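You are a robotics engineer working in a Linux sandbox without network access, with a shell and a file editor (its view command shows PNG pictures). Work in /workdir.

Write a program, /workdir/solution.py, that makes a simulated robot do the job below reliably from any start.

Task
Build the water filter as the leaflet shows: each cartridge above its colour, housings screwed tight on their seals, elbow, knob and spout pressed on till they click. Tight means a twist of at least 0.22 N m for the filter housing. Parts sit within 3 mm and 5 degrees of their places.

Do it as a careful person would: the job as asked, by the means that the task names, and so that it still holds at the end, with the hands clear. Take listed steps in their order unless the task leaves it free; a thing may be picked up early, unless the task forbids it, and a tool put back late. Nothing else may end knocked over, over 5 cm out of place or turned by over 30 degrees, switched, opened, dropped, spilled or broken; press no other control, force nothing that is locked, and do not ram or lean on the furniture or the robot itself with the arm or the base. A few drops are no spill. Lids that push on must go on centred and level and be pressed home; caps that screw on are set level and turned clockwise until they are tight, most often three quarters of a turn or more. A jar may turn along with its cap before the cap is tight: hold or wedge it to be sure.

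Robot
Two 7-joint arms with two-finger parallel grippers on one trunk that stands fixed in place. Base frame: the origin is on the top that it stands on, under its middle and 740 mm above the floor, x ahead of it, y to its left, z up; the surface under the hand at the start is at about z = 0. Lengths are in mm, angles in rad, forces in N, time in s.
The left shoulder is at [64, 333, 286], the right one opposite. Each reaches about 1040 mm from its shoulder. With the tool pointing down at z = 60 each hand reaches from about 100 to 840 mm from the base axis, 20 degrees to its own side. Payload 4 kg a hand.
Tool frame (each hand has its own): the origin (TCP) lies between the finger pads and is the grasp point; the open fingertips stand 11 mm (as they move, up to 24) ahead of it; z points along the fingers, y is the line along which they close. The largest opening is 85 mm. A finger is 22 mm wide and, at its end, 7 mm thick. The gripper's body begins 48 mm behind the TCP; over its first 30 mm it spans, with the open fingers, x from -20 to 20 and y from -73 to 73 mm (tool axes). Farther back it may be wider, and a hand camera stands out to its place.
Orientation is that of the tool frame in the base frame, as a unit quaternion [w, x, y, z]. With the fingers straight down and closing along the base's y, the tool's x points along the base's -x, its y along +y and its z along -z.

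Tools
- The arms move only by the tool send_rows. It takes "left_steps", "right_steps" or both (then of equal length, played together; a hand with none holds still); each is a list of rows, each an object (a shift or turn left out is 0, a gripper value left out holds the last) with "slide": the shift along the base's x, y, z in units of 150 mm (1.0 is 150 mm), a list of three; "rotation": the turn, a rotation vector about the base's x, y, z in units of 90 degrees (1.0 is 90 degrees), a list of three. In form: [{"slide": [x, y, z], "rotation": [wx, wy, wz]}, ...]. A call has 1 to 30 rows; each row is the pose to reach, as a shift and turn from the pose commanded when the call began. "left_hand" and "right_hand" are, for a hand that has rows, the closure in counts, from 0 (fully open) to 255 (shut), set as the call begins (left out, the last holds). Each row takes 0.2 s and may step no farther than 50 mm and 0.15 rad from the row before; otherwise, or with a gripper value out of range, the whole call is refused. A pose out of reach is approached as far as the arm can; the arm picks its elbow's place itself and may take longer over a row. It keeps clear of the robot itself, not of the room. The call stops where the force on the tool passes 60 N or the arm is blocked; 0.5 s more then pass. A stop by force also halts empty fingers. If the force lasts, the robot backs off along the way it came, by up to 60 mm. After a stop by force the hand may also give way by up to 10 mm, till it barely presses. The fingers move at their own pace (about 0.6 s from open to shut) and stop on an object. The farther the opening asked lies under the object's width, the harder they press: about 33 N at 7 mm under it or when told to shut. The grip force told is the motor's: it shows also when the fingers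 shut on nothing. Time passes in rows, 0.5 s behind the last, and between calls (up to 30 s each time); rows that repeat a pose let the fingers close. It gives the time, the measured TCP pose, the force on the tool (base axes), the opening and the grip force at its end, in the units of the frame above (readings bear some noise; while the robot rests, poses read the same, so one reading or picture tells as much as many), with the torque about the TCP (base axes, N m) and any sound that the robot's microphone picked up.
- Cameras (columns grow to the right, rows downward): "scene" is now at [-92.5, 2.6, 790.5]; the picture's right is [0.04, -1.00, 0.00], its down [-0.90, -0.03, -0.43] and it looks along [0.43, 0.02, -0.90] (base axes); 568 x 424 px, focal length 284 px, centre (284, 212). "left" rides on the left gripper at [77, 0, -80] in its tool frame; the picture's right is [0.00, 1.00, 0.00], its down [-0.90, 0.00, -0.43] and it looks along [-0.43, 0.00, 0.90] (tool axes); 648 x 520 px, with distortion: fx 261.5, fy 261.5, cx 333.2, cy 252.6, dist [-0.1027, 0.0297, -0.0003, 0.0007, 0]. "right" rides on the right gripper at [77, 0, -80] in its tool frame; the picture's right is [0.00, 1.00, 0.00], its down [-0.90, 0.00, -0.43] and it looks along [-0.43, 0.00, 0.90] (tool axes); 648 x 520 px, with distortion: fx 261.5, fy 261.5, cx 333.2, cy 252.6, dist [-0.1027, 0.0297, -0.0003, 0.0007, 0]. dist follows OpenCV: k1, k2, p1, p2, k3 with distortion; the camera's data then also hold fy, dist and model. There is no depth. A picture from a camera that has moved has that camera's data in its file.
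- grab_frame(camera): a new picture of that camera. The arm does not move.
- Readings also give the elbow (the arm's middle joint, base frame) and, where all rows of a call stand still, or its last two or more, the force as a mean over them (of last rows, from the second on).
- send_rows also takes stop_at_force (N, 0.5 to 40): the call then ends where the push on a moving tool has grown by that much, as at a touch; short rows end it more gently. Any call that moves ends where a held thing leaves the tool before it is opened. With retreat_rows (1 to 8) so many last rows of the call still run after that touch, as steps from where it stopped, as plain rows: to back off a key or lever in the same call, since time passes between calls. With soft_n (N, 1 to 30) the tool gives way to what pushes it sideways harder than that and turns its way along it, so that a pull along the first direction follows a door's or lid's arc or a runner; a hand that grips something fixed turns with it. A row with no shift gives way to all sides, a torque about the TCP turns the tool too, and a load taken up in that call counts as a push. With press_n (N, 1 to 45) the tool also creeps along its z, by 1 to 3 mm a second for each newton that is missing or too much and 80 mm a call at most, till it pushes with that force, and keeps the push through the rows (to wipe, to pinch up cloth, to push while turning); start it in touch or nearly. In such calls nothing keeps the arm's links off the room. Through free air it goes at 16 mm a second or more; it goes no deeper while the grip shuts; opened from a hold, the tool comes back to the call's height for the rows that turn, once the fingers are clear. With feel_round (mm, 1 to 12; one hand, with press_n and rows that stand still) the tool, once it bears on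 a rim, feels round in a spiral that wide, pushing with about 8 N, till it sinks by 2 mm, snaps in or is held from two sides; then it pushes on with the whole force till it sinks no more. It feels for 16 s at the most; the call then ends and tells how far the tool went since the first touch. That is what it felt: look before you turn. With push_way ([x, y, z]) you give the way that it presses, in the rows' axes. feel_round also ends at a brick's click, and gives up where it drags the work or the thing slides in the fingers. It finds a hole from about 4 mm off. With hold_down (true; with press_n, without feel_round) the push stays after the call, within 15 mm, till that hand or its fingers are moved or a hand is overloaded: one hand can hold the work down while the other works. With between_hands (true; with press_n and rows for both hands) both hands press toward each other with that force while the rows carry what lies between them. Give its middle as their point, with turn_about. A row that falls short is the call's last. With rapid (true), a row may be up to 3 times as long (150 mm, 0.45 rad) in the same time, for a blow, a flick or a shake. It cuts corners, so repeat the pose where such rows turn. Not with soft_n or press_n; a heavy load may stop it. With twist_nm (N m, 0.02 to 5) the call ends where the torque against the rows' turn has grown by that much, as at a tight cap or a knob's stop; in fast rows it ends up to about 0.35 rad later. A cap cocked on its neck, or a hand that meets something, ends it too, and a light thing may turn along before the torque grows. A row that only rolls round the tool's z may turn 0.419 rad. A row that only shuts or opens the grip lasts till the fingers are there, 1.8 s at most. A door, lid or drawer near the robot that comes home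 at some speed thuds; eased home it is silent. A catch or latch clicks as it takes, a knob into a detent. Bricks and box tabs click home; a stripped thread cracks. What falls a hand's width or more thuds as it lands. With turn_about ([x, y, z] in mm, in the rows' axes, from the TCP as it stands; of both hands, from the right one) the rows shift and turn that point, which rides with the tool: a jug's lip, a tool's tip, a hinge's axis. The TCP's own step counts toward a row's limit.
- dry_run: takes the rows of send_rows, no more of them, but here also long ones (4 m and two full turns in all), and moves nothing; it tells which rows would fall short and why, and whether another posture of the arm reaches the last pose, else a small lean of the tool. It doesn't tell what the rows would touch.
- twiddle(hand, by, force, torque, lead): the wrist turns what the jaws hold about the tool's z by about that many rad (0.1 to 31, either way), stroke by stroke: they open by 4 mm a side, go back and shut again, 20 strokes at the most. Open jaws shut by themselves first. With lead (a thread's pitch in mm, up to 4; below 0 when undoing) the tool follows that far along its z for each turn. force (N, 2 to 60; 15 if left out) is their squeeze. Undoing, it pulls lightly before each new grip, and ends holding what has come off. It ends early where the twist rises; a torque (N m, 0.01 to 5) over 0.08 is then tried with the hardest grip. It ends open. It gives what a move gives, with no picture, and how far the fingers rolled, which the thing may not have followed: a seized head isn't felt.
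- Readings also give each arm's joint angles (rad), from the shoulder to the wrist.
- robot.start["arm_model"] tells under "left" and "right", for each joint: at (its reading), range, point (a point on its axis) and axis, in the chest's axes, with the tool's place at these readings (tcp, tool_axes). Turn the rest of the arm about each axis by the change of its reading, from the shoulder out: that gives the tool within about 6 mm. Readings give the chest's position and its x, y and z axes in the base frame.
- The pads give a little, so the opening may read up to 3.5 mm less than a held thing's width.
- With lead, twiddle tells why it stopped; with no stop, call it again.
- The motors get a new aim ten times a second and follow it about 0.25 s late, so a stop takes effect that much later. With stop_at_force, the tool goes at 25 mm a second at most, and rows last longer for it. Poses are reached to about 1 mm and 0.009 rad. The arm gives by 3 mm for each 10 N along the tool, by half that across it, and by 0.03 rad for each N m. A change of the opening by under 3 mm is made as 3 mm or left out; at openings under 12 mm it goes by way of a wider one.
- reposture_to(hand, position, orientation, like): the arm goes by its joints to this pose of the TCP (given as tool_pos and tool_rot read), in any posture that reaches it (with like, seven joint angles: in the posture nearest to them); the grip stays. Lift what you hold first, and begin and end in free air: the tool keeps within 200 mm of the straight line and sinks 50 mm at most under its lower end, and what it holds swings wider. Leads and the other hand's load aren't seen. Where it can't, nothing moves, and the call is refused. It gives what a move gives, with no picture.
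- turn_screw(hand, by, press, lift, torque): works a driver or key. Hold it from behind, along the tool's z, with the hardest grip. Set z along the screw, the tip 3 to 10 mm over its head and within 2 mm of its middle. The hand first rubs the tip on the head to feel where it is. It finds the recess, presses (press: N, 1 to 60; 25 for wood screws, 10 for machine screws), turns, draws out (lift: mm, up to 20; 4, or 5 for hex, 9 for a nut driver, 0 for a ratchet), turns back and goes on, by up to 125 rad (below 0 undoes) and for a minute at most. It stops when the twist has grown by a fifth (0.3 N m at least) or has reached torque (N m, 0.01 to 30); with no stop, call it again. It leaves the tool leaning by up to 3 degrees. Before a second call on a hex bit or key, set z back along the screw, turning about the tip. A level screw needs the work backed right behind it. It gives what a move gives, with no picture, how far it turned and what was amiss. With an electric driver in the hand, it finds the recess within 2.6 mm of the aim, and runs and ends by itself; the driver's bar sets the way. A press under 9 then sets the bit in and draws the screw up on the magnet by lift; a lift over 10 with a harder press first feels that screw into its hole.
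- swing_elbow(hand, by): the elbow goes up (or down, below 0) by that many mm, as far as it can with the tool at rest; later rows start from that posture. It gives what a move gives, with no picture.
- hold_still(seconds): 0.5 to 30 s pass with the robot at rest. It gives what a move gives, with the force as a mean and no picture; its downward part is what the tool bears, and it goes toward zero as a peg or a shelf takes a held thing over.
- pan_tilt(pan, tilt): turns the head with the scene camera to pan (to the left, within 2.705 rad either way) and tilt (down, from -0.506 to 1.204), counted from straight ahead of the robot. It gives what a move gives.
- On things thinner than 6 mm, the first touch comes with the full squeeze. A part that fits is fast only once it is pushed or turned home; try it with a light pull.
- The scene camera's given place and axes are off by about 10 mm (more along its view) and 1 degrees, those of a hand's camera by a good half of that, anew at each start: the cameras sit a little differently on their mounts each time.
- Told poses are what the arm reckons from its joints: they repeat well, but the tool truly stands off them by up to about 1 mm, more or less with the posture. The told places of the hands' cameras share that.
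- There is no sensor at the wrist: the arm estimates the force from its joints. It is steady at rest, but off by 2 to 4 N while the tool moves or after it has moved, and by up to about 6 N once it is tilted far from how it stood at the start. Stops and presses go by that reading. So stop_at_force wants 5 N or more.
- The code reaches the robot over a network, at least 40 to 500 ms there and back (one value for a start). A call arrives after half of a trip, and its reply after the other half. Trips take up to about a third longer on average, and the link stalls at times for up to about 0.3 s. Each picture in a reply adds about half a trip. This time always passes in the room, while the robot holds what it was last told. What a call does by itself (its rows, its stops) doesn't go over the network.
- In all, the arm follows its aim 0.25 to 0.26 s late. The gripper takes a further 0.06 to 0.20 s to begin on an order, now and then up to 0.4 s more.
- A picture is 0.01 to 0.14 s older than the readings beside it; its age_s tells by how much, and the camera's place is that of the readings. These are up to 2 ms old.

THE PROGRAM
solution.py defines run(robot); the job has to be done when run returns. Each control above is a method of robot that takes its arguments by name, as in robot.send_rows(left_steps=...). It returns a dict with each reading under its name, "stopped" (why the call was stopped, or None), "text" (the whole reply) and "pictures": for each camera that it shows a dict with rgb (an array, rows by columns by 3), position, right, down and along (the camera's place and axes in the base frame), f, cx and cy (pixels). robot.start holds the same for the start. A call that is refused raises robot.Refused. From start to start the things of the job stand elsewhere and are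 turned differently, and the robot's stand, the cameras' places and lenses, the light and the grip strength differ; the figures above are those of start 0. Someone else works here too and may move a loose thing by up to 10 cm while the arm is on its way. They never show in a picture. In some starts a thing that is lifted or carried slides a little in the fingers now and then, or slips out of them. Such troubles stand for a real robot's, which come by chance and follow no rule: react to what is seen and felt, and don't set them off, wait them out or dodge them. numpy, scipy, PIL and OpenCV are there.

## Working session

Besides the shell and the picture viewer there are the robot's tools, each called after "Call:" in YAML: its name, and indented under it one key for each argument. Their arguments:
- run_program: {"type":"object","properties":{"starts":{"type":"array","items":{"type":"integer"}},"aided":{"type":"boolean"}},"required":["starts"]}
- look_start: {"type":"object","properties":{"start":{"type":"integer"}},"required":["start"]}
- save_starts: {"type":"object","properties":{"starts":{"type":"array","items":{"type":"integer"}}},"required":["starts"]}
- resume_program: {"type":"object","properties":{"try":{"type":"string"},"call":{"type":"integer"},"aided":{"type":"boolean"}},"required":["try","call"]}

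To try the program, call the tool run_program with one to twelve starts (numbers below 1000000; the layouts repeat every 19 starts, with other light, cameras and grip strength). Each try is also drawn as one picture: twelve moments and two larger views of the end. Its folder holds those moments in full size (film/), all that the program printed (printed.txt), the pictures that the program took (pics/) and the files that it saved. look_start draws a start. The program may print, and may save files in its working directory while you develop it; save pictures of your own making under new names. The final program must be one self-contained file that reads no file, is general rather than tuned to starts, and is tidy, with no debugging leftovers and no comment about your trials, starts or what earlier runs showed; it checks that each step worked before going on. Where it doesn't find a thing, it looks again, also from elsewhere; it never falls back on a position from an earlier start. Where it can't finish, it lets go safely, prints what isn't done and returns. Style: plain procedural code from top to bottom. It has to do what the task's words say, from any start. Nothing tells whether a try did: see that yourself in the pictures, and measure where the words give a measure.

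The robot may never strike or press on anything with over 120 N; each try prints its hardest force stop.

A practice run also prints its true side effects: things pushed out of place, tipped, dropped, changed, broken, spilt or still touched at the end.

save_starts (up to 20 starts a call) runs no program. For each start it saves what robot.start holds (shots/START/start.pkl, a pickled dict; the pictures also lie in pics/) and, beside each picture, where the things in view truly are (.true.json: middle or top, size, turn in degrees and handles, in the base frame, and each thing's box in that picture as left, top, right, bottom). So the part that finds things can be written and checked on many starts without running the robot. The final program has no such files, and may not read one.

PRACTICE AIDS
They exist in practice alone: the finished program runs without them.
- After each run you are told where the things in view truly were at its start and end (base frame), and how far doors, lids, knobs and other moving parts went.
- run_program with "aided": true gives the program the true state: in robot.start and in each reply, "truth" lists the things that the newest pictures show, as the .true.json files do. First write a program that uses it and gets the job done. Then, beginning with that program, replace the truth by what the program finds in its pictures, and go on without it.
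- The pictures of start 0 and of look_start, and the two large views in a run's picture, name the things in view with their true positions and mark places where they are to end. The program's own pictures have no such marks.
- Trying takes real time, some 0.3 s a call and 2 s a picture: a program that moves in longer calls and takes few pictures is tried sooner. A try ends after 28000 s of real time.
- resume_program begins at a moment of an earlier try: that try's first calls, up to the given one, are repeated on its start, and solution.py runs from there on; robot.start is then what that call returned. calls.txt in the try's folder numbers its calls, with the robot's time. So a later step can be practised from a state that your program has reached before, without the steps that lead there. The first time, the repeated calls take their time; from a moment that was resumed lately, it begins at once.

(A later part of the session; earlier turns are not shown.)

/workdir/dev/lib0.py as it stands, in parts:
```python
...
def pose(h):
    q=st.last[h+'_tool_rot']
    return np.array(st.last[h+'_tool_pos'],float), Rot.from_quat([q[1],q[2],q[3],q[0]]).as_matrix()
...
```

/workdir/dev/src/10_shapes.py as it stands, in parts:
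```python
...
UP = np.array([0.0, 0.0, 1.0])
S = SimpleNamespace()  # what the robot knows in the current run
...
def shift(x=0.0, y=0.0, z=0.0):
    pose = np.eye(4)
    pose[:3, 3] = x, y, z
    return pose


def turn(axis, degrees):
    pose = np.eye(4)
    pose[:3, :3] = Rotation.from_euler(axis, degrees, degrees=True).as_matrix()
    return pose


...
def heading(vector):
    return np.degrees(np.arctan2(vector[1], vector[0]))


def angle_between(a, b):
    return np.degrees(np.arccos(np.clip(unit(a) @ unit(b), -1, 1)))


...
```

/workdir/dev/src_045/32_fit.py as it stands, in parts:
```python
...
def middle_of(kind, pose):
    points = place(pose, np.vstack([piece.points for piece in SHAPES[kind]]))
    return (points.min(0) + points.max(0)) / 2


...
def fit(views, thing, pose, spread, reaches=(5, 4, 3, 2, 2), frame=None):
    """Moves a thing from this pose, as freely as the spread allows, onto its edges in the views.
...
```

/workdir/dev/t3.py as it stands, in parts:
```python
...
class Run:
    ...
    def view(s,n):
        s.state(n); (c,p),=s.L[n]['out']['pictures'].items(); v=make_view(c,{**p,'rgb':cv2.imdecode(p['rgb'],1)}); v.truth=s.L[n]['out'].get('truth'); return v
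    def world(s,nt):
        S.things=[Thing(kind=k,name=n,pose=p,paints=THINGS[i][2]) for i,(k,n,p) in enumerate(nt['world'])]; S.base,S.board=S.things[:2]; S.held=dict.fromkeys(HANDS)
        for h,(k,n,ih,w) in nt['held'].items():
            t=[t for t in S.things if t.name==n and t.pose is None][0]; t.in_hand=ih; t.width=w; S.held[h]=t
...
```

View /tmp/a.png

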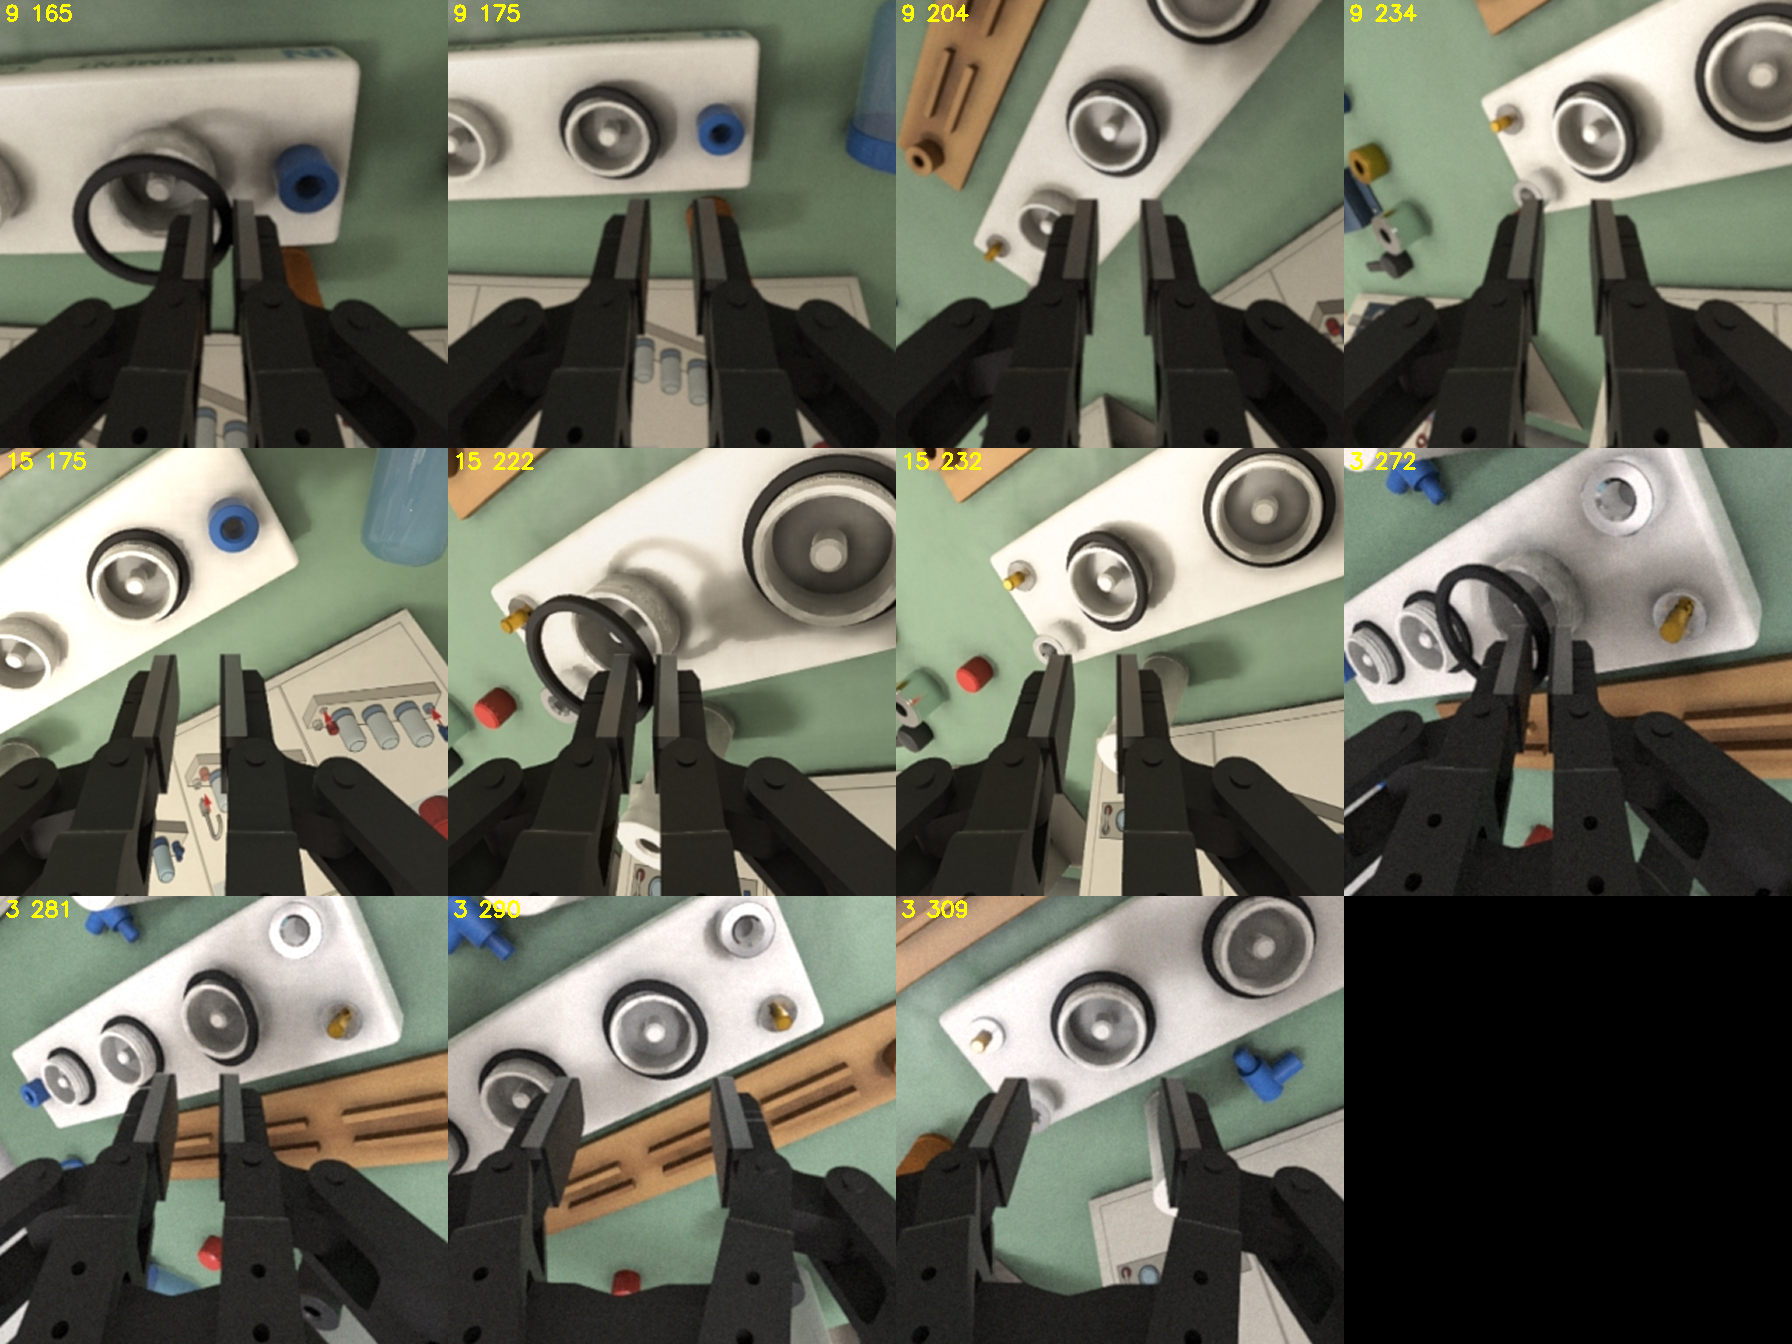

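```bash
cd /workdir/dev; cat > c7.py <<'E'
exec(open('/workdir/dev/t3.py').read())
def hung_fit(view, seal):
    seat = seal.pose
    flat = fit([view], seal, seat, [0.7, 0.7, 0.3, 0.3, 0.3, 0.1], (4, 3, 2, 2))
    hung = [fit([view], seal, seat @ turn("z", a) @ shift(z=10.5) @ turn("y", -16) @ shift(z=-2.7), [1, 1, 2, 6, 6, 0.1], (4, 3, 2, 2)) for a in range(0, 360, 45)]
    return flat, max(hung, key=lambda p: p[1])
import sys,time
for d in sorted(glob.glob('/workdir/runs/04[1-7]_start*')):
    if not os.path.exists(d+'/notes.pkl'): continue
    try: R_=Run(os.path.basename(d))
    except Exception as e: print(d,e); continue
    for nt in R_.notes:
        if nt['text'].startswith('flat'):
            R_.world(nt); v=R_.view(nt['pic'])
            seal=min([t for t in S.things if t.kind=='seal' and t.pose is not None],key=lambda t:np.linalg.norm(t.pose[:3,3]-nt['pose'][:3,3]))
            seal.pose=nt['pose']
            tr=min([t for t in v.truth or [] if t['name']=='housing seal'],key=lambda t:np.linalg.norm(t['centre']-nt['pose'][:3,3]),default=None)
            t0=time.time(); (pf,sf),(ph,sh)=hung_fit(v,seal)
            print(os.path.basename(d),nt['pic'],'true',tr and tr['tilt'],tr and tr['centre'][2],f'flat {sf:.2f} hung {sh:.2f} diff {sf-sh:.2f} z {middle_of("seal",ph)[2]:.1f} tilt {angle_between(ph[:3,2],UP):.0f} high {heading(-ph[:3,2]):.0f} tool {heading(v.tool[:3,3]-nt["pose"][:3,3]):.0f} t {time.time()-t0:.1f}')
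E
python c7.py 2>&1 | sort -k4,4n -k11,11n | awk '$4>0 || NR<25 || NR%6==0'
```

```text
046_start9 222 true 0 37.0 flat 0.29 hung 0.84 diff -0.55 z 37.8 tilt 4 high -136 tool 86 t 0.8
046_start14 238 true 0 37.0 flat 0.92 hung 0.99 diff -0.07 z 39.8 tilt 8 high -46 tool -1 t 0.9
046_start9 206 true 0 37.0 flat 0.80 hung 0.83 diff -0.03 z 37.6 tilt 5 high 165 tool 32 t 0.9
042_start6 198 true 0 37.0 flat 0.96 hung 0.97 diff -0.02 z 39.7 tilt 6 high -120 tool 125 t 0.9
042_start38 199 true 0 37.0 flat 0.99 hung 1.00 diff -0.01 z 38.6 tilt 4 high -143 tool -150 t 0.9
046_start14 209 true 0 37.0 flat 0.96 hung 0.98 diff -0.01 z 39.9 tilt 5 high -41 tool -103 t 0.8
046_start9 213 true 0 37.0 flat 0.91 hung 0.92 diff -0.01 z 36.8 tilt 6 high 124 tool 57 t 0.8
042_start7 266 true 0 37.0 flat 0.98 hung 0.99 diff -0.00 z 38.9 tilt 5 high -172 tool 82 t 1.0
046_start11 191 true 0 37.0 flat 0.99 hung 0.99 diff 0.00 z 37.7 tilt 6 high 166 tool 180 t 0.9
046_start14 146 true 0 37.0 flat 0.96 hung 0.97 diff -0.00 z 38.4 tilt 4 high 10 tool -30 t 1.0
046_start18 172 true 0 37.0 flat 0.99 hung 0.99 diff -0.00 z 38.8 tilt 5 high -175 tool -180 t 1.0
046_start18 200 true 0 37.0 flat 0.98 hung 0.96 diff 0.02 z 38.6 tilt 8 high -21 tool 2 t 1.2
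046_start9 289 true 0 37.0 flat 0.95 hung 0.92 diff 0.03 z 37.0 tilt 5 high -145 tool 7 t 0.9
047_start3 130 true 0 37.0 flat 1.00 hung 0.97 diff 0.03 z 38.1 tilt 4 high -128 tool 2 t 0.6
046_start6 225 true 0 37.0 flat 0.99 hung 0.95 diff 0.04 z 38.6 tilt 6 high -26 tool 59 t 0.9
046_start13 964 true 0 37.0 flat 0.79 hung 0.72 diff 0.07 z 42.6 tilt 13 high 75 tool 119 t 0.9
046_start17 178 true 0 37.0 flat 0.97 hung 0.90 diff 0.07 z 40.8 tilt 11 high 87 tool 114 t 0.7
047_start12 126 true 0 37.0 flat 0.99 hung 0.91 diff 0.08 z 38.6 tilt 7 high -71 tool 63 t 1.0
042_start4 216 true 0 37.0 flat 0.94 hung 0.83 diff 0.11 z 38.1 tilt 11 high -48 tool 92 t 1.0
046_start6 190 true 0 37.0 flat 0.97 hung 0.86 diff 0.11 z 38.9 tilt 7 high 162 tool 147 t 1.1
046_start6 258 true 0 37.0 flat 0.98 hung 0.86 diff 0.12 z 39.3 tilt 8 high 134 tool 89 t 1.1
047_start15 174 true 0 37.0 flat 0.99 hung 0.88 diff 0.12 z 37.4 tilt 6 high -68 tool 64 t 0.6
046_start15 191 true 0 37.0 flat 0.99 hung 0.85 diff 0.14 z 40.4 tilt 6 high -141 tool 28 t 0.9
046_start17 142 true 0 37.0 flat 0.97 hung 0.83 diff 0.15 z 41.5 tilt 15 high 96 tool 29 t 0.9
047_start12 164 true 0 37.0 flat 0.98 hung 0.81 diff 0.17 z 44.7 tilt 13 high 114 tool -60 t 1.0
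042_start5 235 true 0 37.0 flat 0.94 hung 0.75 diff 0.19 z 39.9 tilt 14 high -67 tool 0 t 1.1
046_start17 272 true 0 37.0 flat 0.99 hung 0.78 diff 0.21 z 40.0 tilt 9 high -109 tool 76 t 1.1
047_start13 164 true 0 37.0 flat 1.00 hung 0.77 diff 0.23 z 40.6 tilt 11 high -54 tool 29 t 0.8
047_start15 204 true 0 37.0 flat 0.99 hung 0.68 diff 0.31 z 42.4 tilt 11 high -148 tool 31 t 1.1
047_start9 203 true 11 43.0 flat 0.53 hung 0.88 diff -0.35 z 44.5 tilt 15 high 43 tool 31 t 0.7
046_start6 253 true 12 44.0 flat 0.42 hung 1.00 diff -0.58 z 42.9 tilt 10 high 159 tool 148 t 0.9
046_start8 217 true 12 44.0 flat 0.45 hung 0.99 diff -0.54 z 42.9 tilt 11 high 148 tool 151 t 0.9
046_start14 140 true 12 44.0 flat 0.48 hung 1.00 diff -0.52 z 43.0 tilt 11 high 58 tool 31 t 1.0
046_start17 267 true 12 44.0 flat 0.52 hung 1.00 diff -0.48 z 42.8 tilt 11 high -123 tool -119 t 0.9
042_start5 198 true 13 45.0 flat 0.36 hung 0.95 diff -0.59 z 44.5 tilt 13 high -97 tool 44 t 1.1
046_start9 284 true 13 44.0 flat 0.44 hung 0.92 diff -0.49 z 44.6 tilt 13 high 123 tool 120 t 0.9
042_start5 261 true 13 45.0 flat 0.50 hung 0.90 diff -0.41 z 44.8 tilt 13 high -161 tool 180 t 1.0
046_start8 259 true 13 44.0 flat 0.50 hung 0.89 diff -0.39 z 43.0 tilt 12 high -80 tool -91 t 0.8
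042_start7 195 true 13 43.0 flat 0.62 hung 0.97 diff -0.34 z 43.4 tilt 12 high -75 tool -89 t 0.8
047_start9 233 true 13 44.0 flat 0.53 hung 0.83 diff -0.30 z 43.5 tilt 15 high 68 tool 61 t 0.8
046_start14 202 true 13 45.0 flat 0.78 hung 1.00 diff -0.22 z 45.7 tilt 13 high 132 tool -57 t 0.7
042_start6 193 true 13 43.0 flat 0.85 hung 0.98 diff -0.13 z 45.1 tilt 15 high -69 tool -88 t 1.0
046_start6 220 true 14 45.0 flat 0.52 hung 0.99 diff -0.47 z 43.5 tilt 12 high 18 tool 0 t 1.0
046_start18 238 true 14 45.0 flat 0.53 hung 0.96 diff -0.44 z 42.7 tilt 12 high -125 tool -119 t 1.0
046_start9 326 true 14 44.0 flat 0.65 hung 0.96 diff -0.30 z 43.3 tilt 12 high -73 tool -91 t 0.9
042_start7 261 true 14 43.0 flat 0.84 hung 0.98 diff -0.14 z 42.8 tilt 13 high 113 tool 151 t 0.7
046_start8 184 true 15 45.0 flat 0.41 hung 0.99 diff -0.58 z 43.2 tilt 13 high 179 tool -179 t 1.0
042_start5 193 true 15 45.0 flat 0.44 hung 0.97 diff -0.52 z 44.6 tilt 14 high -81 tool -90 t 1.1
047_start9 174 true 15 44.0 flat 0.43 hung 0.90 diff -0.46 z 43.9 tilt 15 high 118 tool 93 t 0.7
042_start7 227 true 15 43.0 flat 0.52 hung 0.94 diff -0.41 z 44.5 tilt 14 high 112 tool 90 t 1.0
042_start4 243 true 15 46.0 flat 0.60 hung 0.94 diff -0.34 z 45.4 tilt 14 high 79 tool 61 t 1.0
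046_start14 193 true 16 46.0 flat 0.56 hung 0.97 diff -0.41 z 44.9 tilt 15 high -164 tool -38 t 1.0
047_start3 290 true 17 44.0 flat 0.42 hung 0.99 diff -0.57 z 43.0 tilt 15 high -110 tool 144 t 0.9
046_start6 185 true 17 46.0 flat 0.46 hung 1.00 diff -0.54 z 43.9 tilt 15 high -172 tool 179 t 1.1
047_start3 299 true 17 44.0 flat 0.45 hung 0.97 diff -0.51 z 43.8 tilt 16 high -112 tool -135 t 1.0
047_start3 281 true 18 45.0 flat 0.40 hung 0.94 diff -0.54 z 44.4 tilt 17 high -110 tool -115 t 0.6
046_start10 189 true 18 48.0 flat 0.40 hung 0.73 diff -0.33 z 45.0 tilt 22 high 56 tool -127 t 1.1
047_start15 231 true 18 46.0 flat 0.66 hung 0.94 diff -0.28 z 46.6 tilt 17 high 55 tool 60 t 1.1
046_start9 197 true 19 45.0 flat 0.43 hung 0.93 diff -0.51 z 45.3 tilt 18 high -124 tool 30 t 1.0
046_start9 192 true 20 46.0 flat 0.52 hung 0.96 diff -0.45 z 45.5 tilt 19 high -154 tool 149 t 0.9
046_start10 173 true 20 46.0 flat 0.56 hung 0.99 diff -0.42 z 45.8 tilt 19 high 113 tool 120 t 0.9
046_start14 188 true 20 46.0 flat 0.64 hung 0.99 diff -0.35 z 45.6 tilt 19 high 171 tool 151 t 1.0
046_start13 530 true 21 48.0 flat 0.43 hung 0.79 diff -0.37 z 44.5 tilt 18 high -98 tool 174 t 1.1
046_start13 540 true 22 48.0 flat 0.46 hung 0.83 diff -0.37 z 45.1 tilt 18 high 31 tool -24 t 0.7
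046_start12 153 true 22 47.0 flat 0.55 hung 0.89 diff -0.34 z 46.9 tilt 21 high -137 tool 4 t 1.0
046_start12 169 true 22 47.0 flat 0.80 hung 0.93 diff -0.13 z 46.6 tilt 22 high -124 tool -31 t 1.0
046_start13 426 true 23 48.0 flat 0.49 hung 0.88 diff -0.39 z 44.1 tilt 18 high 36 tool -97 t 0.9
046_start13 549 true 23 48.0 flat 0.38 hung 0.72 diff -0.34 z 47.1 tilt 12 high 124 tool 161 t 0.8
046_start13 434 true 23 48.0 flat 0.50 hung 0.78 diff -0.29 z 45.0 tilt 17 high 104 tool 145 t 1.1
046_start13 316 true 23 48.0 flat 0.31 hung 0.52 diff -0.21 z 44.2 tilt 17 high 151 tool 121 t 1.1
046_start13 410 true 23 48.0 flat 0.44 hung 0.65 diff -0.21 z 44.5 tilt 17 high -58 tool 173 t 0.9
046_start10 180 true 23 47.0 flat 0.56 hung 0.76 diff -0.20 z 41.6 tilt 21 high 138 tool -62 t 0.9
046_start13 220 true 23 47.0 flat 0.72 hung 0.90 diff -0.18 z 44.3 tilt 24 high -28 tool 135 t 1.0
046_start12 144 true 23 47.0 flat 0.39 hung 0.56 diff -0.17 z 44.9 tilt 16 high 109 tool -139 t 0.8
046_start10 196 true 23 47.0 flat 0.46 hung 0.61 diff -0.15 z 44.0 tilt 13 high 168 tool -92 t 1.0
046_start13 215 true 23 47.0 flat 0.86 hung 1.00 diff -0.14 z 46.1 tilt 19 high -9 tool -90 t 1.0
046_start13 612 true 24 47.0 flat 0.23 hung 0.83 diff -0.60 z 46.6 tilt 15 high 42 tool -151 t 0.9
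046_start12 160 true 24 47.0 flat 0.39 hung 0.97 diff -0.58 z 46.1 tilt 22 high -142 tool -167 t 1.0
046_start13 325 true 24 48.0 flat 0.50 hung 0.91 diff -0.41 z 45.5 tilt 15 high 52 tool 125 t 1.1
046_start13 332 true 24 48.0 flat 0.41 hung 0.79 diff -0.38 z 45.8 tilt 15 high 52 tool 159 t 1.1
046_start13 649 true 24 47.0 flat 0.39 hung 0.76 diff -0.37 z 45.9 tilt 15 high 137 tool 144 t 0.8
046_start13 516 true 24 48.0 flat 0.39 hung 0.74 diff -0.35 z 43.8 tilt 17 high 19 tool -89 t 1.1
046_start13 521 true 24 48.0 flat 0.50 hung 0.80 diff -0.31 z 44.7 tilt 17 high 21 tool -119 t 1.1
046_start13 636 true 24 47.0 flat 0.34 hung 0.63 diff -0.29 z 42.7 tilt 13 high -143 tool 160 t 0.8
046_start13 627 true 24 47.0 flat 0.38 hung 0.66 diff -0.28 z 44.0 tilt 20 high -146 tool 50 t 0.9
046_start12 138 true 24 48.0 flat 0.29 hung 0.52 diff -0.23 z 44.9 tilt 14 high 104 tool 38 t 0.9
046_start13 341 true 24 48.0 flat 0.46 hung 0.68 diff -0.22 z 44.7 tilt 17 high 27 tool 98 t 0.9
046_start13 229 true 24 47.0 flat 0.44 hung 0.61 diff -0.17 z 43.8 tilt 20 high 17 tool -121 t 1.0
046_start13 658 true 24 47.0 flat 0.50 hung 0.62 diff -0.12 z 43.7 tilt 18 high -159 tool 17 t 0.7
046_start13 419 true 25 48.0 flat 0.48 hung 0.91 diff -0.42 z 43.2 tilt 19 high 57 tool 93 t 0.9
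046_start13 311 true 25 48.0 flat 0.35 hung 0.73 diff -0.38 z 45.1 tilt 15 high -66 tool -122 t 0.9
046_start13 405 true 25 48.0 flat 0.49 hung 0.81 diff -0.32 z 46.2 tilt 19 high -83 tool -118 t 1.0
046_start13 236 true 25 48.0 flat 0.45 hung 0.67 diff -0.22 z 45.1 tilt 16 high 118 tool 173 t 0.8
046_start13 245 true 25 48.0 flat 0.44 hung 0.62 diff -0.18 z 42.9 tilt 16 high 149 tool 85 t 0.8
046_start10 205 true 25 48.0 flat 0.79 hung 0.83 diff -0.04 z 43.8 tilt 17 high -149 tool -133 t 1.0
```

```bash
cd /workdir/dev; cat src/34_find.py
```

```text
# ---------------------------------------------------------------- finding things

PAINTS = ("pale blue", "blue", "red", "orange", "white", "black", "grey")
LEVELS = (3, 8, 13, 19, 28, 44, 60, 77)  # heights at which the views are laid over each other
FINE_LEVELS = range(2, 110, 4)
CELL = 2.0
LYING = {"cartridge": (40, 16.5, 0), "housing": (46, 26.3, 1.7), "knob": (11.5, 13.2, 0),  # middle, its height, pitch
         "elbow": (21, 8.8, 0), "spout": (60, 9.6, 4.2)}


def lying(kind, side=1):
    """How a part lies on the table, with its middle over the origin and its top end towards x."""
    middle, height, pitch = LYING[kind]
    return shift(z=height) @ turn("y", 90 + pitch) @ turn("z", 90 * side) @ shift(z=-middle)


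def resting_poses(kind):
    """The ways in which a thing may rest, each with the turns about the vertical that look different."""
    all_round = range(0, 360, 10)
    if kind in ("base", "board"):
        return [(np.eye(4), range(-45, 46, 3))]
    if kind == "seal":
        return [(shift(z=z), [0]) for z in (0, RAIL_TOP)]
    if kind in ("elbow", "spout"):
        rests = [lying(kind, side) for side in (1, -1)]
        if kind == "spout":  # its hook may rest on something
            rests += [shift(z=3) @ turn("y", -4) @ turn("x", roll * side) @ lying(kind, side) for side in (1, -1) for roll in (0, 10)]
        return [(rest, range(0, 360, 6)) for rest in rests]
    return [(np.eye(4), [0]), (lying(kind), all_round)]


def fallen_poses(kind):
    """The ways in which a thing that fell may lean on others, with its lowest point at height 0, and their turns."""
    tilts = {"seal": (0, 8, 16, 25, 35, 50, 70), "cartridge": range(0, 91, 15), "spout": range(60, 121, 15)}
    points, found = np.vstack([piece.points for piece in SHAPES[kind]]), []
    for tilt, roll in product(tilts.get(kind, range(0, 181, 20)), [0] if kind in ROUND else range(0, 360, 30)):
        rest = turn("y", tilt) @ turn("z", roll)
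        turns = range(0, 360, 8 if kind == "spout" else 15) if tilt % 180 or kind not in ROUND else [0]
        found.append((shift(z=-place(rest, points)[:, 2].min()) @ rest, turns))
    return found


def paint_maps(view):
    """For each pixel, how surely it shows something other than the mat, and how well it matches each paint."""
    light, red, blue = np.moveaxis(view.colour, 2, 0)
    solid = np.maximum(ramp(np.hypot(red, blue), 0.05, 0.13), ramp(-light, 0.9, 1.2))
    bluish, deep = ramp(blue - red, 0.15, 0.28), ramp(blue - red, 0.42, 0.65)
    warm, pink = ramp(red - blue, 0.3, 0.45), ramp(blue, -0.12, -0.03) * ramp(red, 0.35, 0.45)
    grey = ramp(red + blue, 0.08, 0.2) * (1 - bluish) * (1 - warm)
    return np.dstack([solid, bluish * (1 - deep), deep, warm * pink, warm * (1 - pink), grey * ramp(light, -0.45, -0.2),
                      grey * ramp(-light, 0.3, 0.6), grey * ramp(light, -0.8, -0.5)])


def unexplained(view, parts):
    """A mask of the pixels that show none of these parts."""
    mask = np.ones(view.rgb.shape[:2], np.uint8)
    for part in parts:
        for piece in SHAPES[part.kind]:
            local = place(inverse(eye(view)) @ part.pose, piece.points)
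            if local[:, 2].min() > 20:
                cv2.fillConvexPoly(mask, cv2.convexHull(np.rint(pixels(view, local)).astype(np.int32)), 0)
    return cv2.erode(mask, np.ones((3, 3)))


def lay_over(views, low, high, cell, levels, known=()):
    """Adds up the views' paint maps, without the known parts, on level grids; the nearer views count more.

    Gives the sums and the weights.
    """
    x, y = np.meshgrid(np.arange(low[0], high[0], cell), np.arange(low[1], high[1], cell), indexing="ij")
    sums = np.zeros((len(levels), *x.shape, 1 + len(PAINTS)), np.float32)
    weights = np.zeros(sums.shape[:-1], np.float32)
    for view in views:
        maps, mask = paint_maps(view), unexplained(view, known)
        for k, z in enumerate(levels):
            points = np.dstack([x, y, np.full(x.shape, z)]).astype(np.float32)
            spots, seen = sight(view, points)
            seen &= sample(mask, spots) > 0
            weight = seen * np.minimum(400 ** 2 / np.square(points - eye(view)[:3, 3].astype(np.float32)).sum(-1), 1.5)
            sums[k] += sample(maps, spots) * weight[..., None]
            weights[k] += weight
    return sums, weights


def paint_slices(views, low, high, levels=LEVELS):
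    """For each level, cell and paint, how well the views agree that something of that paint is there."""
    known = [thing for thing in S.things if thing.kind in TAKES and thing.pose is not None]
    sums, weights = lay_over(views, low, high, CELL, levels, known)
    means = sums / (weights[..., None] + 0.01)
    paints = ramp(means[..., :1], 0.45, 0.9) * ramp(means[..., 1:], 0.1, 0.7)
    dull = (means[0, ..., 0] > 0.6) & (means[0, ..., 1 + PAINTS.index("orange")] < 0.5)
    wide = cv2.morphologyEx(cv2.medianBlur(dull.astype(np.uint8), 7), cv2.MORPH_OPEN, np.ones((71, 71), np.uint8))  # leaflets, walls
    return SimpleNamespace(low=np.array(low), levels=np.array(levels), paints=paints, free=np.array([wide == 0] * len(levels)))


def claim(slices, thing):
    """Marks the cells that a thing fills, so that no other thing is sought there."""
    k, i, j = np.nonzero(slices.free & (slices.paints.max(-1) > 0.05))
    points = np.c_[slices.low + CELL * np.c_[i, j], slices.levels[k]]
    gap = np.full(len(points), FAR)
    gap_to_pieces(SHAPES[thing.kind], thing.pose, points, np.zeros(len(points)), gap)
    slices.free[k, i, j] = gap > 1.5


def stencils(thing, rest, heights):
    """For each paint of a thing, some points (x, y, level) inside what has that paint, the deepest first, and round it."""
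    corners = place(rest, np.vstack([piece.points for piece in SHAPES[thing.kind]]))
    x, y = (np.arange(low - 12, high + 12, 1.5) for low, high in zip(corners.min(0)[:2], corners.max(0)[:2]))
    cells = np.stack(np.meshgrid(x, y, np.flatnonzero(heights < corners[:, 2].max() + 4)), -1).reshape(-1, 3)
    levels = cells[:, 2].astype(int)
    points = np.c_[cells[:, :2], heights[levels]]
    depths = np.array([depth_field(piece, rest, points) for piece in SHAPES[thing.kind]])
    if thing.kind == "spout":  # chrome mirrors the mat, but for a streak along its top
        depths = np.array([depth_field(piece, shift(z=2) @ rest, points) for piece in SHAPES[thing.kind]])
        depths[1] += 5 * (depths[1] < 0.5)
    found = []
    for paint in thing.paints:
        depth = depths[np.resize(thing.paints, len(depths)) == paint].min(0)
        areas = np.bincount(levels, depth < 0.5)
        useful = areas[levels] >= 0.3 * areas.max()
        inside, around = (S.dice.permutation(np.flatnonzero(useful & test))[:100] for test in (depth < 0.5, (depth > 4) & (depth < 12)))
        found.append((paint, cells[inside[np.argsort(depth[inside])]], cells[around]))
    return found


def guesses(slices, thing, fallen=False):
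    """The poses at which a thing best matches the slices, with their scores. A fallen thing may rest at any height."""
    _, rows, columns = slices.free.shape
    strides = [columns, 1, rows * columns]
    images = {paint: np.array([slices.paints[..., PAINTS.index(paint)]] * 2) for paint in thing.paints}
    for image in images.values():
        image[0] *= slices.free
    found = []
    for rest, turns in fallen_poses(thing.kind) if fallen else resting_poses(thing.kind):
        parts = stencils(thing, rest, slices.levels)
        paint, (anchor, *_), _ = parts[0]
        seeds = np.argwhere(images[paint][0, int(anchor[2]):][:14 if fallen else 1] > (0.6 if fallen else 0.3))
        starts = S.dice.permutation(seeds)[:2500, [1, 2, 0]]
        poses = [turn("z", angle) @ shift(*-anchor[:2]) for angle in turns]
        scores = np.zeros((len(poses), len(starts)))
        for score, pose in zip(scores, poses):
            for paint, *stencil in parts:
                for image, points, weight in zip(images[paint], stencil, (1, -0.8)):
                    steps = np.rint(place(pose, points) / [CELL, CELL, 1]).astype(int) @ strides
                    score += image.take((starts @ strides)[:, None] + steps, mode="clip").mean(1) * weight / len(parts)
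        for _ in range(min(3, len(starts))):
            a, b = np.unravel_index(np.argmax(scores), scores.shape)
            spot = shift(*(slices.low + CELL * starts[b, :2]), slices.levels[starts[b, 2]] - slices.levels[0])
            found.append((scores[a, b], spot @ poses[a] @ rest))
            scores[:, np.linalg.norm(starts - starts[b], axis=1) < 25 / CELL] = -1
    return sorted(found, key=lambda pair: -pair[0])


def best_views(views, point, count):
    """The nearest views that see this point."""
    seeing = [view for view in views if sight(view, point[None])[1][0]]
    return sorted(seeing, key=lambda view: np.linalg.norm(eye(view)[:3, 3] - point))[:count]


def play_of(thing, pose, slack):
    """How freely a resting thing may be fitted: it slides and turns, and a lying one may also rest askew."""
    if thing.fallen:
        return [slack, slack, 0.7, 2, 2, 4 * slack]
    askew = abs(pose[2, 2]) < 0.7 and thing.kind in ("elbow", "spout")
    return [slack, slack, 0.3, *[1.5] * 2, 4 * slack] if askew else [slack, slack, 0.01, 0.01, 0.01, 4 * slack]


def settle(thing, pose):
    """Takes note of a thing's pose; what sits on the base goes along with it."""
    thing.pose = pose
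    for part in S.things:
        if part.seat is not None:
            part.pose = S.base.pose @ part.seat


def confirm(thing, views, slack=3, least=0.45):
    """Fits a thing where it is thought to rest, and tells whether the views show it there."""
    play, slid = play_of(thing, thing.pose, slack), best_slide(views, thing, thing.pose, 3 + 3 * slack, 3 + 3 * slack)
    pose, share = fit(views, thing, thing.pose, play, (8, 6, 4, 3, 2, 2))
    if np.linalg.norm(middle_of(thing.kind, slid) - middle_of(thing.kind, pose)) > 1.2:
        other, more = fit(views, thing, slid, play, (4, 3, 2, 2))
        pose, share = (other, more) if more > share + 0.04 else (pose, share)
    note("confirm", thing, pose, share)  #dev
    if share > least:
        settle(thing, pose)
    return share > least


def best_match(thing, views, slices, fallen):
    """The best of the guesses for a thing once they are fitted to the views, and the share of its outline that fits."""
    options, fits = guesses(slices, thing, fallen), [(0, None, 0)]
    for score, pose in options[:10 if fallen else 6]:
        if score > max(0.45, options[0][0] - 0.2):
            play = [4, 4, 4, 15, 15, 15] if fallen else play_of(thing, pose, 4)
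            pose, share = fit(best_views(views, middle_of(thing.kind, pose), 5), thing, pose, play)
            note(f"  guess {score:.2f} {fallen}", thing, pose, share)  #dev
            if share > 0.52:
                fits.append((score + share, pose, share))
    return max(fits, key=lambda found: found[0])[1:]


def free_slices(views, low, high, levels=LEVELS):
    slices = paint_slices(views, low, high, levels)
    for thing in S.things:
        if thing.pose is not None:
            claim(slices, thing)
    return slices


def identify(things, views, slices, may_have_fallen=False):
    """Looks for missing things in the views, and sets the poses of those that are there."""
    for thing in things:
        thing.fallen = False
        pose, share = best_match(thing, views, slices, False)
        askew, more = best_match(thing, views, slices, True) if may_have_fallen and share < 0.85 else (None, 0)
        thing.fallen = more > share + 0.08
        thing.pose = askew if thing.fallen else pose
        if thing.pose is not None:
            claim(slices, thing)


def missing():
    return [thing for thing in S.things if thing.pose is None and thing not in S.held.values()]


def seems_gone(thing, view):
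    """Whether the view shows bare mat where the thing should be."""
    spots, seen = sight(view, place(thing.pose, balls_of(thing.kind)[:, :3]))
    near = np.linalg.norm(thing.pose[:3, 3] - eye(view)[:3, 3]) < 400
    return near and seen.mean() > 0.6 and sample(paint_maps(view)[..., 0], spots[None, seen]).mean() < 0.3
```

```bash
cd /workdir/dev; cat src/36_survey.py; cat ed.py
```

```text
# ---------------------------------------------------------------- looking round

LEAN = 25.0  # how far the leaflets lean back
EVERYWHERE = (-100, -800), (900, 900)


def fence_in(wall, ahead):
    """Until the table has been seen from near: keeps the arms off the walls, high over the table, and short of
    the leaflets, which stand behind a base that is this far ahead."""
    S.wall = wall
    S.furniture = [block((ahead + 380, -900, 0), (1200, 900, 1200)), block((-100, -900, 0), (900, 900, 140)),
                   block((0, -900, 0), (400, 900, 330), shift(ahead + 80) @ turn("y", LEAN))]


def mat_edge(views):
    """How far the mat reaches to the left, where the wall stands."""
    sums, weights = lay_over(views, (100, 0), (600, 1000), 4, [0])
    mat = ndimage.binary_opening(sums[0, ..., 0] < 0.3 * weights[0], np.ones((9, 9)))
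    return 4.0 * np.flatnonzero(mat.any(0)).max(initial=100)


def map_clutter(views, cell=6.0):
    """Maps the room taken by everything but the known things, as distances from it."""
    levels = np.arange(3, 200, 18.0)
    sums, weights = lay_over(views, *EVERYWHERE, cell, levels)
    solid = (sums[..., 0] >= 0.6 * weights) & (weights - sums[..., 0] < 1)
    edge = mat_edge(views)
    solid[:, :, int((edge - EVERYWHERE[0][1]) / cell) - 2:] = False
    k, i, j = np.nonzero(solid)
    gap, points = np.full(len(k), FAR), np.c_[EVERYWHERE[0] + cell * np.c_[i, j], levels[k]]
    for thing in S.things:
        if thing.pose is not None:
            gap_to_pieces(SHAPES[thing.kind], thing.pose, points, np.zeros(len(k)), gap)
    solid[k, i, j] = gap > np.where(k == 0, 14, 0)
    heights = (levels[0] + 18 * (np.cumprod(solid, 0).sum(0) - 0.5)) * ndimage.binary_opening(solid[0], np.ones((2, 2)))
    tall = (heights > 70) & (heights < levels[-1])
    heights = np.maximum(heights, ndimage.maximum_filter(np.minimum(1.5 * heights * tall, 200) * (weights[0] > 0.5), 5))

    slope = np.tan(np.radians(LEAN))
    sheets = ndimage.maximum_filter1d(solid & (weights > 0), 2, axis=1, origin=-1)
    sheets[:, :int((S.base_place[0] - EVERYWHERE[0][0]) / cell)] = False
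    sheets = np.all([ndimage.shift(sheet, (-round(z * slope / cell), 0), order=0, cval=1) for sheet, z in zip(sheets, levels)], 0)
    behind = np.maximum.accumulate(ndimage.binary_opening(sheets, np.ones((1, 8))), 0)
    behind = ndimage.minimum_filter1d(ndimage.maximum_filter1d(behind, 15, axis=1), 13, axis=1)
    heights = np.where(ndimage.maximum_filter(behind, (7, 5)), np.minimum(heights, 8), heights)
    heights = np.where(behind, (np.cumsum(behind, 0) - 0.5) * cell / slope, heights)

    field = ndimage.distance_transform_edt((np.arange(75) + 0.5) * cell > heights[..., None], cell) - cell / 2
    S.clutter = SimpleNamespace(origin=np.r_[EVERYWHERE[0], cell / 2], cell=cell, field=field.astype(np.float32))
    S.dev_heights = heights  #dev
    S.wall, S.furniture = edge + 18, S.furniture[:1]


def camera_over(point, distance, lean, angle):
    """The tool pose that puts the hand's camera at that distance from a point, back along the fingers' line."""
    return shift(*point) @ turn("z", angle) @ turn("y", 180 - lean) @ shift(-MOUNT[0, 3], 0, -MOUNT[2, 3] - distance)


def look_from(hands, poses, costs):
    """A list with the view from the best of the tool poses, by the first hand that gets there; else an empty one."""
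    for hand in hands:
        try:
            if not S.held[hand] and go_to_one_of(hand, poses, costs):
                return [look(hand)]
        except Setback as why:
            print("Could not get a view:", why)
    return []


def look_down(hands, x, y, height, facing=None):
    ways = [(lean, angle) for lean in (0, 20) for angle in range(0, 360, 30)]
    costs = [0.1 * lean + (0 if facing is None else 2 - 2 * np.cos(np.radians(angle - facing)) + 2 * abs(np.sin(np.radians(angle))))
             for lean, angle in ways]
    return look_from(hands, [camera_over((x, y, 0), height, *way) for way in ways], costs)


def look_aslant(hands, frame, distance, sides, leans):
    """A list with a view of a frame's origin from its -x side. Earlier sides and leans are preferred."""
    ways = list(product(enumerate(sides), enumerate(leans), range(0, 360, 90)))
    poses = [frame @ turn("z", side) @ turn("y", -lean) @ camera_over((0, 0, 0), distance, 0, angle)
             for (_, side), (_, lean), angle in ways]
    return look_from(hands, poses, [0.8 * i + 2 * j + angle % 180 / 45 for (i, _), (j, _), angle in ways])


def hands_for(y):
    """The hands in the order in which they are asked to look at something."""
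    return HANDS if y > 0.5 * S.base_place[1] else HANDS[::-1]


def scan_table(offset=0):
    """Views of all the places where parts may lie."""
    x, y = S.base_place
    views = []
    for hands, lanes in ((HANDS[::-1], [-330, -110]), (HANDS, [110, 300])):
        for ahead, facing in ((130 - offset, 0), ((200 + x) / 2 - offset, 180), (x + 70, 0)):
            for lane in lanes:
                views += look_down(hands, ahead, y + lane - offset, 390, facing)
            lanes.reverse()
    return views


def table_limits():
    return (-80, S.base_place[1] - 520), (S.base_place[0] + 300, S.wall)


def find_base_from_head():
    """Raises the arms out of the way, and finds roughly where the base stands."""
    reach = max(forward("left", joints_of("left"))[1][0, :, 1].max() + 60, tool_pose("left")[1, 3] + 85)
    fence_in(max(reach, 455), 280)
    for hand in HANDS:
        park(hand)
    views = []
    for pans in ((0.55, -0.1), (0.9, 0.25, -0.5)):
        for pan in pans:
            call("pan_tilt", pan=pan, tilt=1.15)
            views.append(look("scene"))
        found = guesses(paint_slices(views, (0, -400), (700, 800)), S.base)
        note(f"head {found[0][0]:.2f} {found[1][0]:.2f} {mat_edge(views)}", S.base, found[0][1], 0)  #dev
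        if found and found[0][0] > 0.55:
            S.base_place = found[0][1][:2, 3]
            fence_in(mat_edge(views), S.base_place[0])
            return
    raise Setback("the filter base is not in view")


def survey():
    """Learns how the hand cameras sit, where all things are and what else stands about."""
    views = []
    for offset in (0, 55, 110):
        views += scan_table(offset)
        if S.base.pose is None or S.board.pose is None:
            for hand in {view.camera for view in views}:
                find_fingers([view for view in views if view.camera == hand])
            calibrate(views, [], (5, 3, 2))
            for thing in (S.base, S.board):
                thing.pose = next((pose for score, pose in guesses(paint_slices(views, *table_limits()), thing) if score > 0.6), None)
            if S.base.pose is None or S.board.pose is None:
                continue
            for along, reaches in ((60, (5, 4, 3)), (6, (3, 2, 2))):
                for thing in (S.base, S.board):
                    thing.pose = best_slide(best_views(views, thing.pose[:3, 3], 4), thing, thing.pose, 6, along)
                calibrate(views, [S.base, S.board], reaches)
        identify(missing(), views, free_slices(views, *table_limits()))
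        if not missing():
            break
    if S.base.pose is None or S.board.pose is None:
        raise Setback("the filter base or the seal board was not found")
    map_clutter(views)
    for thing in S.things:  #dev
        note("found", thing, thing.pose, 0)  #dev
    note(f"mounts {S.mounts} wall {S.wall}")  #dev


def look_round(x, y):
    """Views of a place on the table, from above and aslant from three sides."""
    views = look_down(hands_for(y), x, y, 330)
    for side in (0, 120, 240):
        views += look_aslant(hands_for(y), shift(x, y, 20) @ turn("z", side), 290, (0, 25, -25), (30, 22, 14))
    return views


def relocate(thing):
    """Finds the base or the board again after it has shifted, and tells whether that worked."""
    views = look_round(*thing.pose[:2, 3])
    starts = [thing.pose] + [pose for score, pose in guesses(paint_slices(views, *table_limits()), thing) if score > 0.5]
    fits = [fit(views, thing, best_slide(views, thing, pose, 8, 40), play_of(thing, pose, 3)) for pose in starts]
    pose, share = max(fits, key=lambda pair: pair[1])
    note("relocate", thing, pose, share)  #dev
    if share > 0.45:
        settle(thing, pose)
    return share > 0.45


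def check_loose_things(views):
    for thing in S.things:
        if thing.pose is not None and thing.seat is None:
            near = best_views(views, middle_of(thing.kind, thing.pose), 3)
            if len(near) > 1 and not confirm(thing, near) and any(seems_gone(thing, view) for view in near):
                lose(thing)


def likely_places(thing):
    """Where a lost thing is sought: at its last place, then wherever the whole table shows something like it."""
    if thing.last_seen is not None:
        yield thing.last_seen
    views = scan_table(S.dice.uniform(0, 100))
    check_loose_things(views)
    places = []
    for score, pose in guesses(free_slices(views, *table_limits()), thing):
        spot = middle_of(thing.kind, pose)[:2]
        if len(places) < 3 and all(np.linalg.norm(spot - other) > 100 for other in places):
            places.append(spot)
    yield from places


def search(thing):
    """Finds a lost thing again, and any others that are missing and lie near it."""
    for spot in likely_places(thing):
        views = look_round(*spot)
        check_loose_things(views)
        identify(missing(), views, free_slices(views, spot - 200, spot + 200, FINE_LEVELS), True)
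        if thing.pose is not None:
            note("refound", thing, thing.pose, thing.fallen)  #dev
            return
    raise Setback(f"the {thing.name} was not found")


def lose(thing):
    thing.pose, thing.seat, thing.last_seen = None, None, middle_of(thing.kind, thing.pose)[:2]


def read_bars():
    """The colours of the bars on the base's front, for each neck."""
    across, up = np.meshgrid(np.arange(-20, 21, 2.0), (9, 10, 11))
    points = np.array([place(S.base.pose, np.c_[np.full(up.size, -44.3), y + across.ravel(), up.ravel()]) for y in NECKS])
    for y, distance in ((0, 280), (40, 220), (-40, 220), (0, 330)):
        for view in look_aslant(HANDS, S.base.pose @ shift(-45, y, 15), distance, (0, 30, -30, 55, -55), (40, 30, 22)):
            spots, seen = sight(view, points)
            seen &= ~covered(view, points.reshape(-1, 3), np.zeros(seen.size), "base", S.base.pose, S.base).reshape(seen.shape)
            light, red, blue = np.median(sample(view.colour, spots), 1).T
            warmth, orange = red - blue, int(np.argmax(red - blue))
            black, white = sorted(set(range(3)) - {orange}, key=lambda k: light[k])
            note(f"bars {light} {warmth} {seen.mean(1)}")  #dev
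            if seen.mean(1).min() > 0.7 and warmth[orange] > warmth[white] + 0.15 and light[white] > light[black] + 0.25:
                return [{white: "white", black: "black", orange: "orange"}[k] for k in range(3)]
    raise Setback("the colour bars could not be read")


def sub(f,a,b):
    f='/workdir/dev/src/'+f; s=open(f).read(); assert s.count(a)==1,(f,a,s.count(a)); open(f,'w').write(s.replace(a,b))
def between(f,a,b,new):
    f='/workdir/dev/src/'+f; s=open(f).read(); assert s.count(a)==1,(f,a,s.count(a)); i=s.index(a); j=s.index(b,i+1) if b else len(s); open(f,'w').write(s[:i]+new+s[j:])
```

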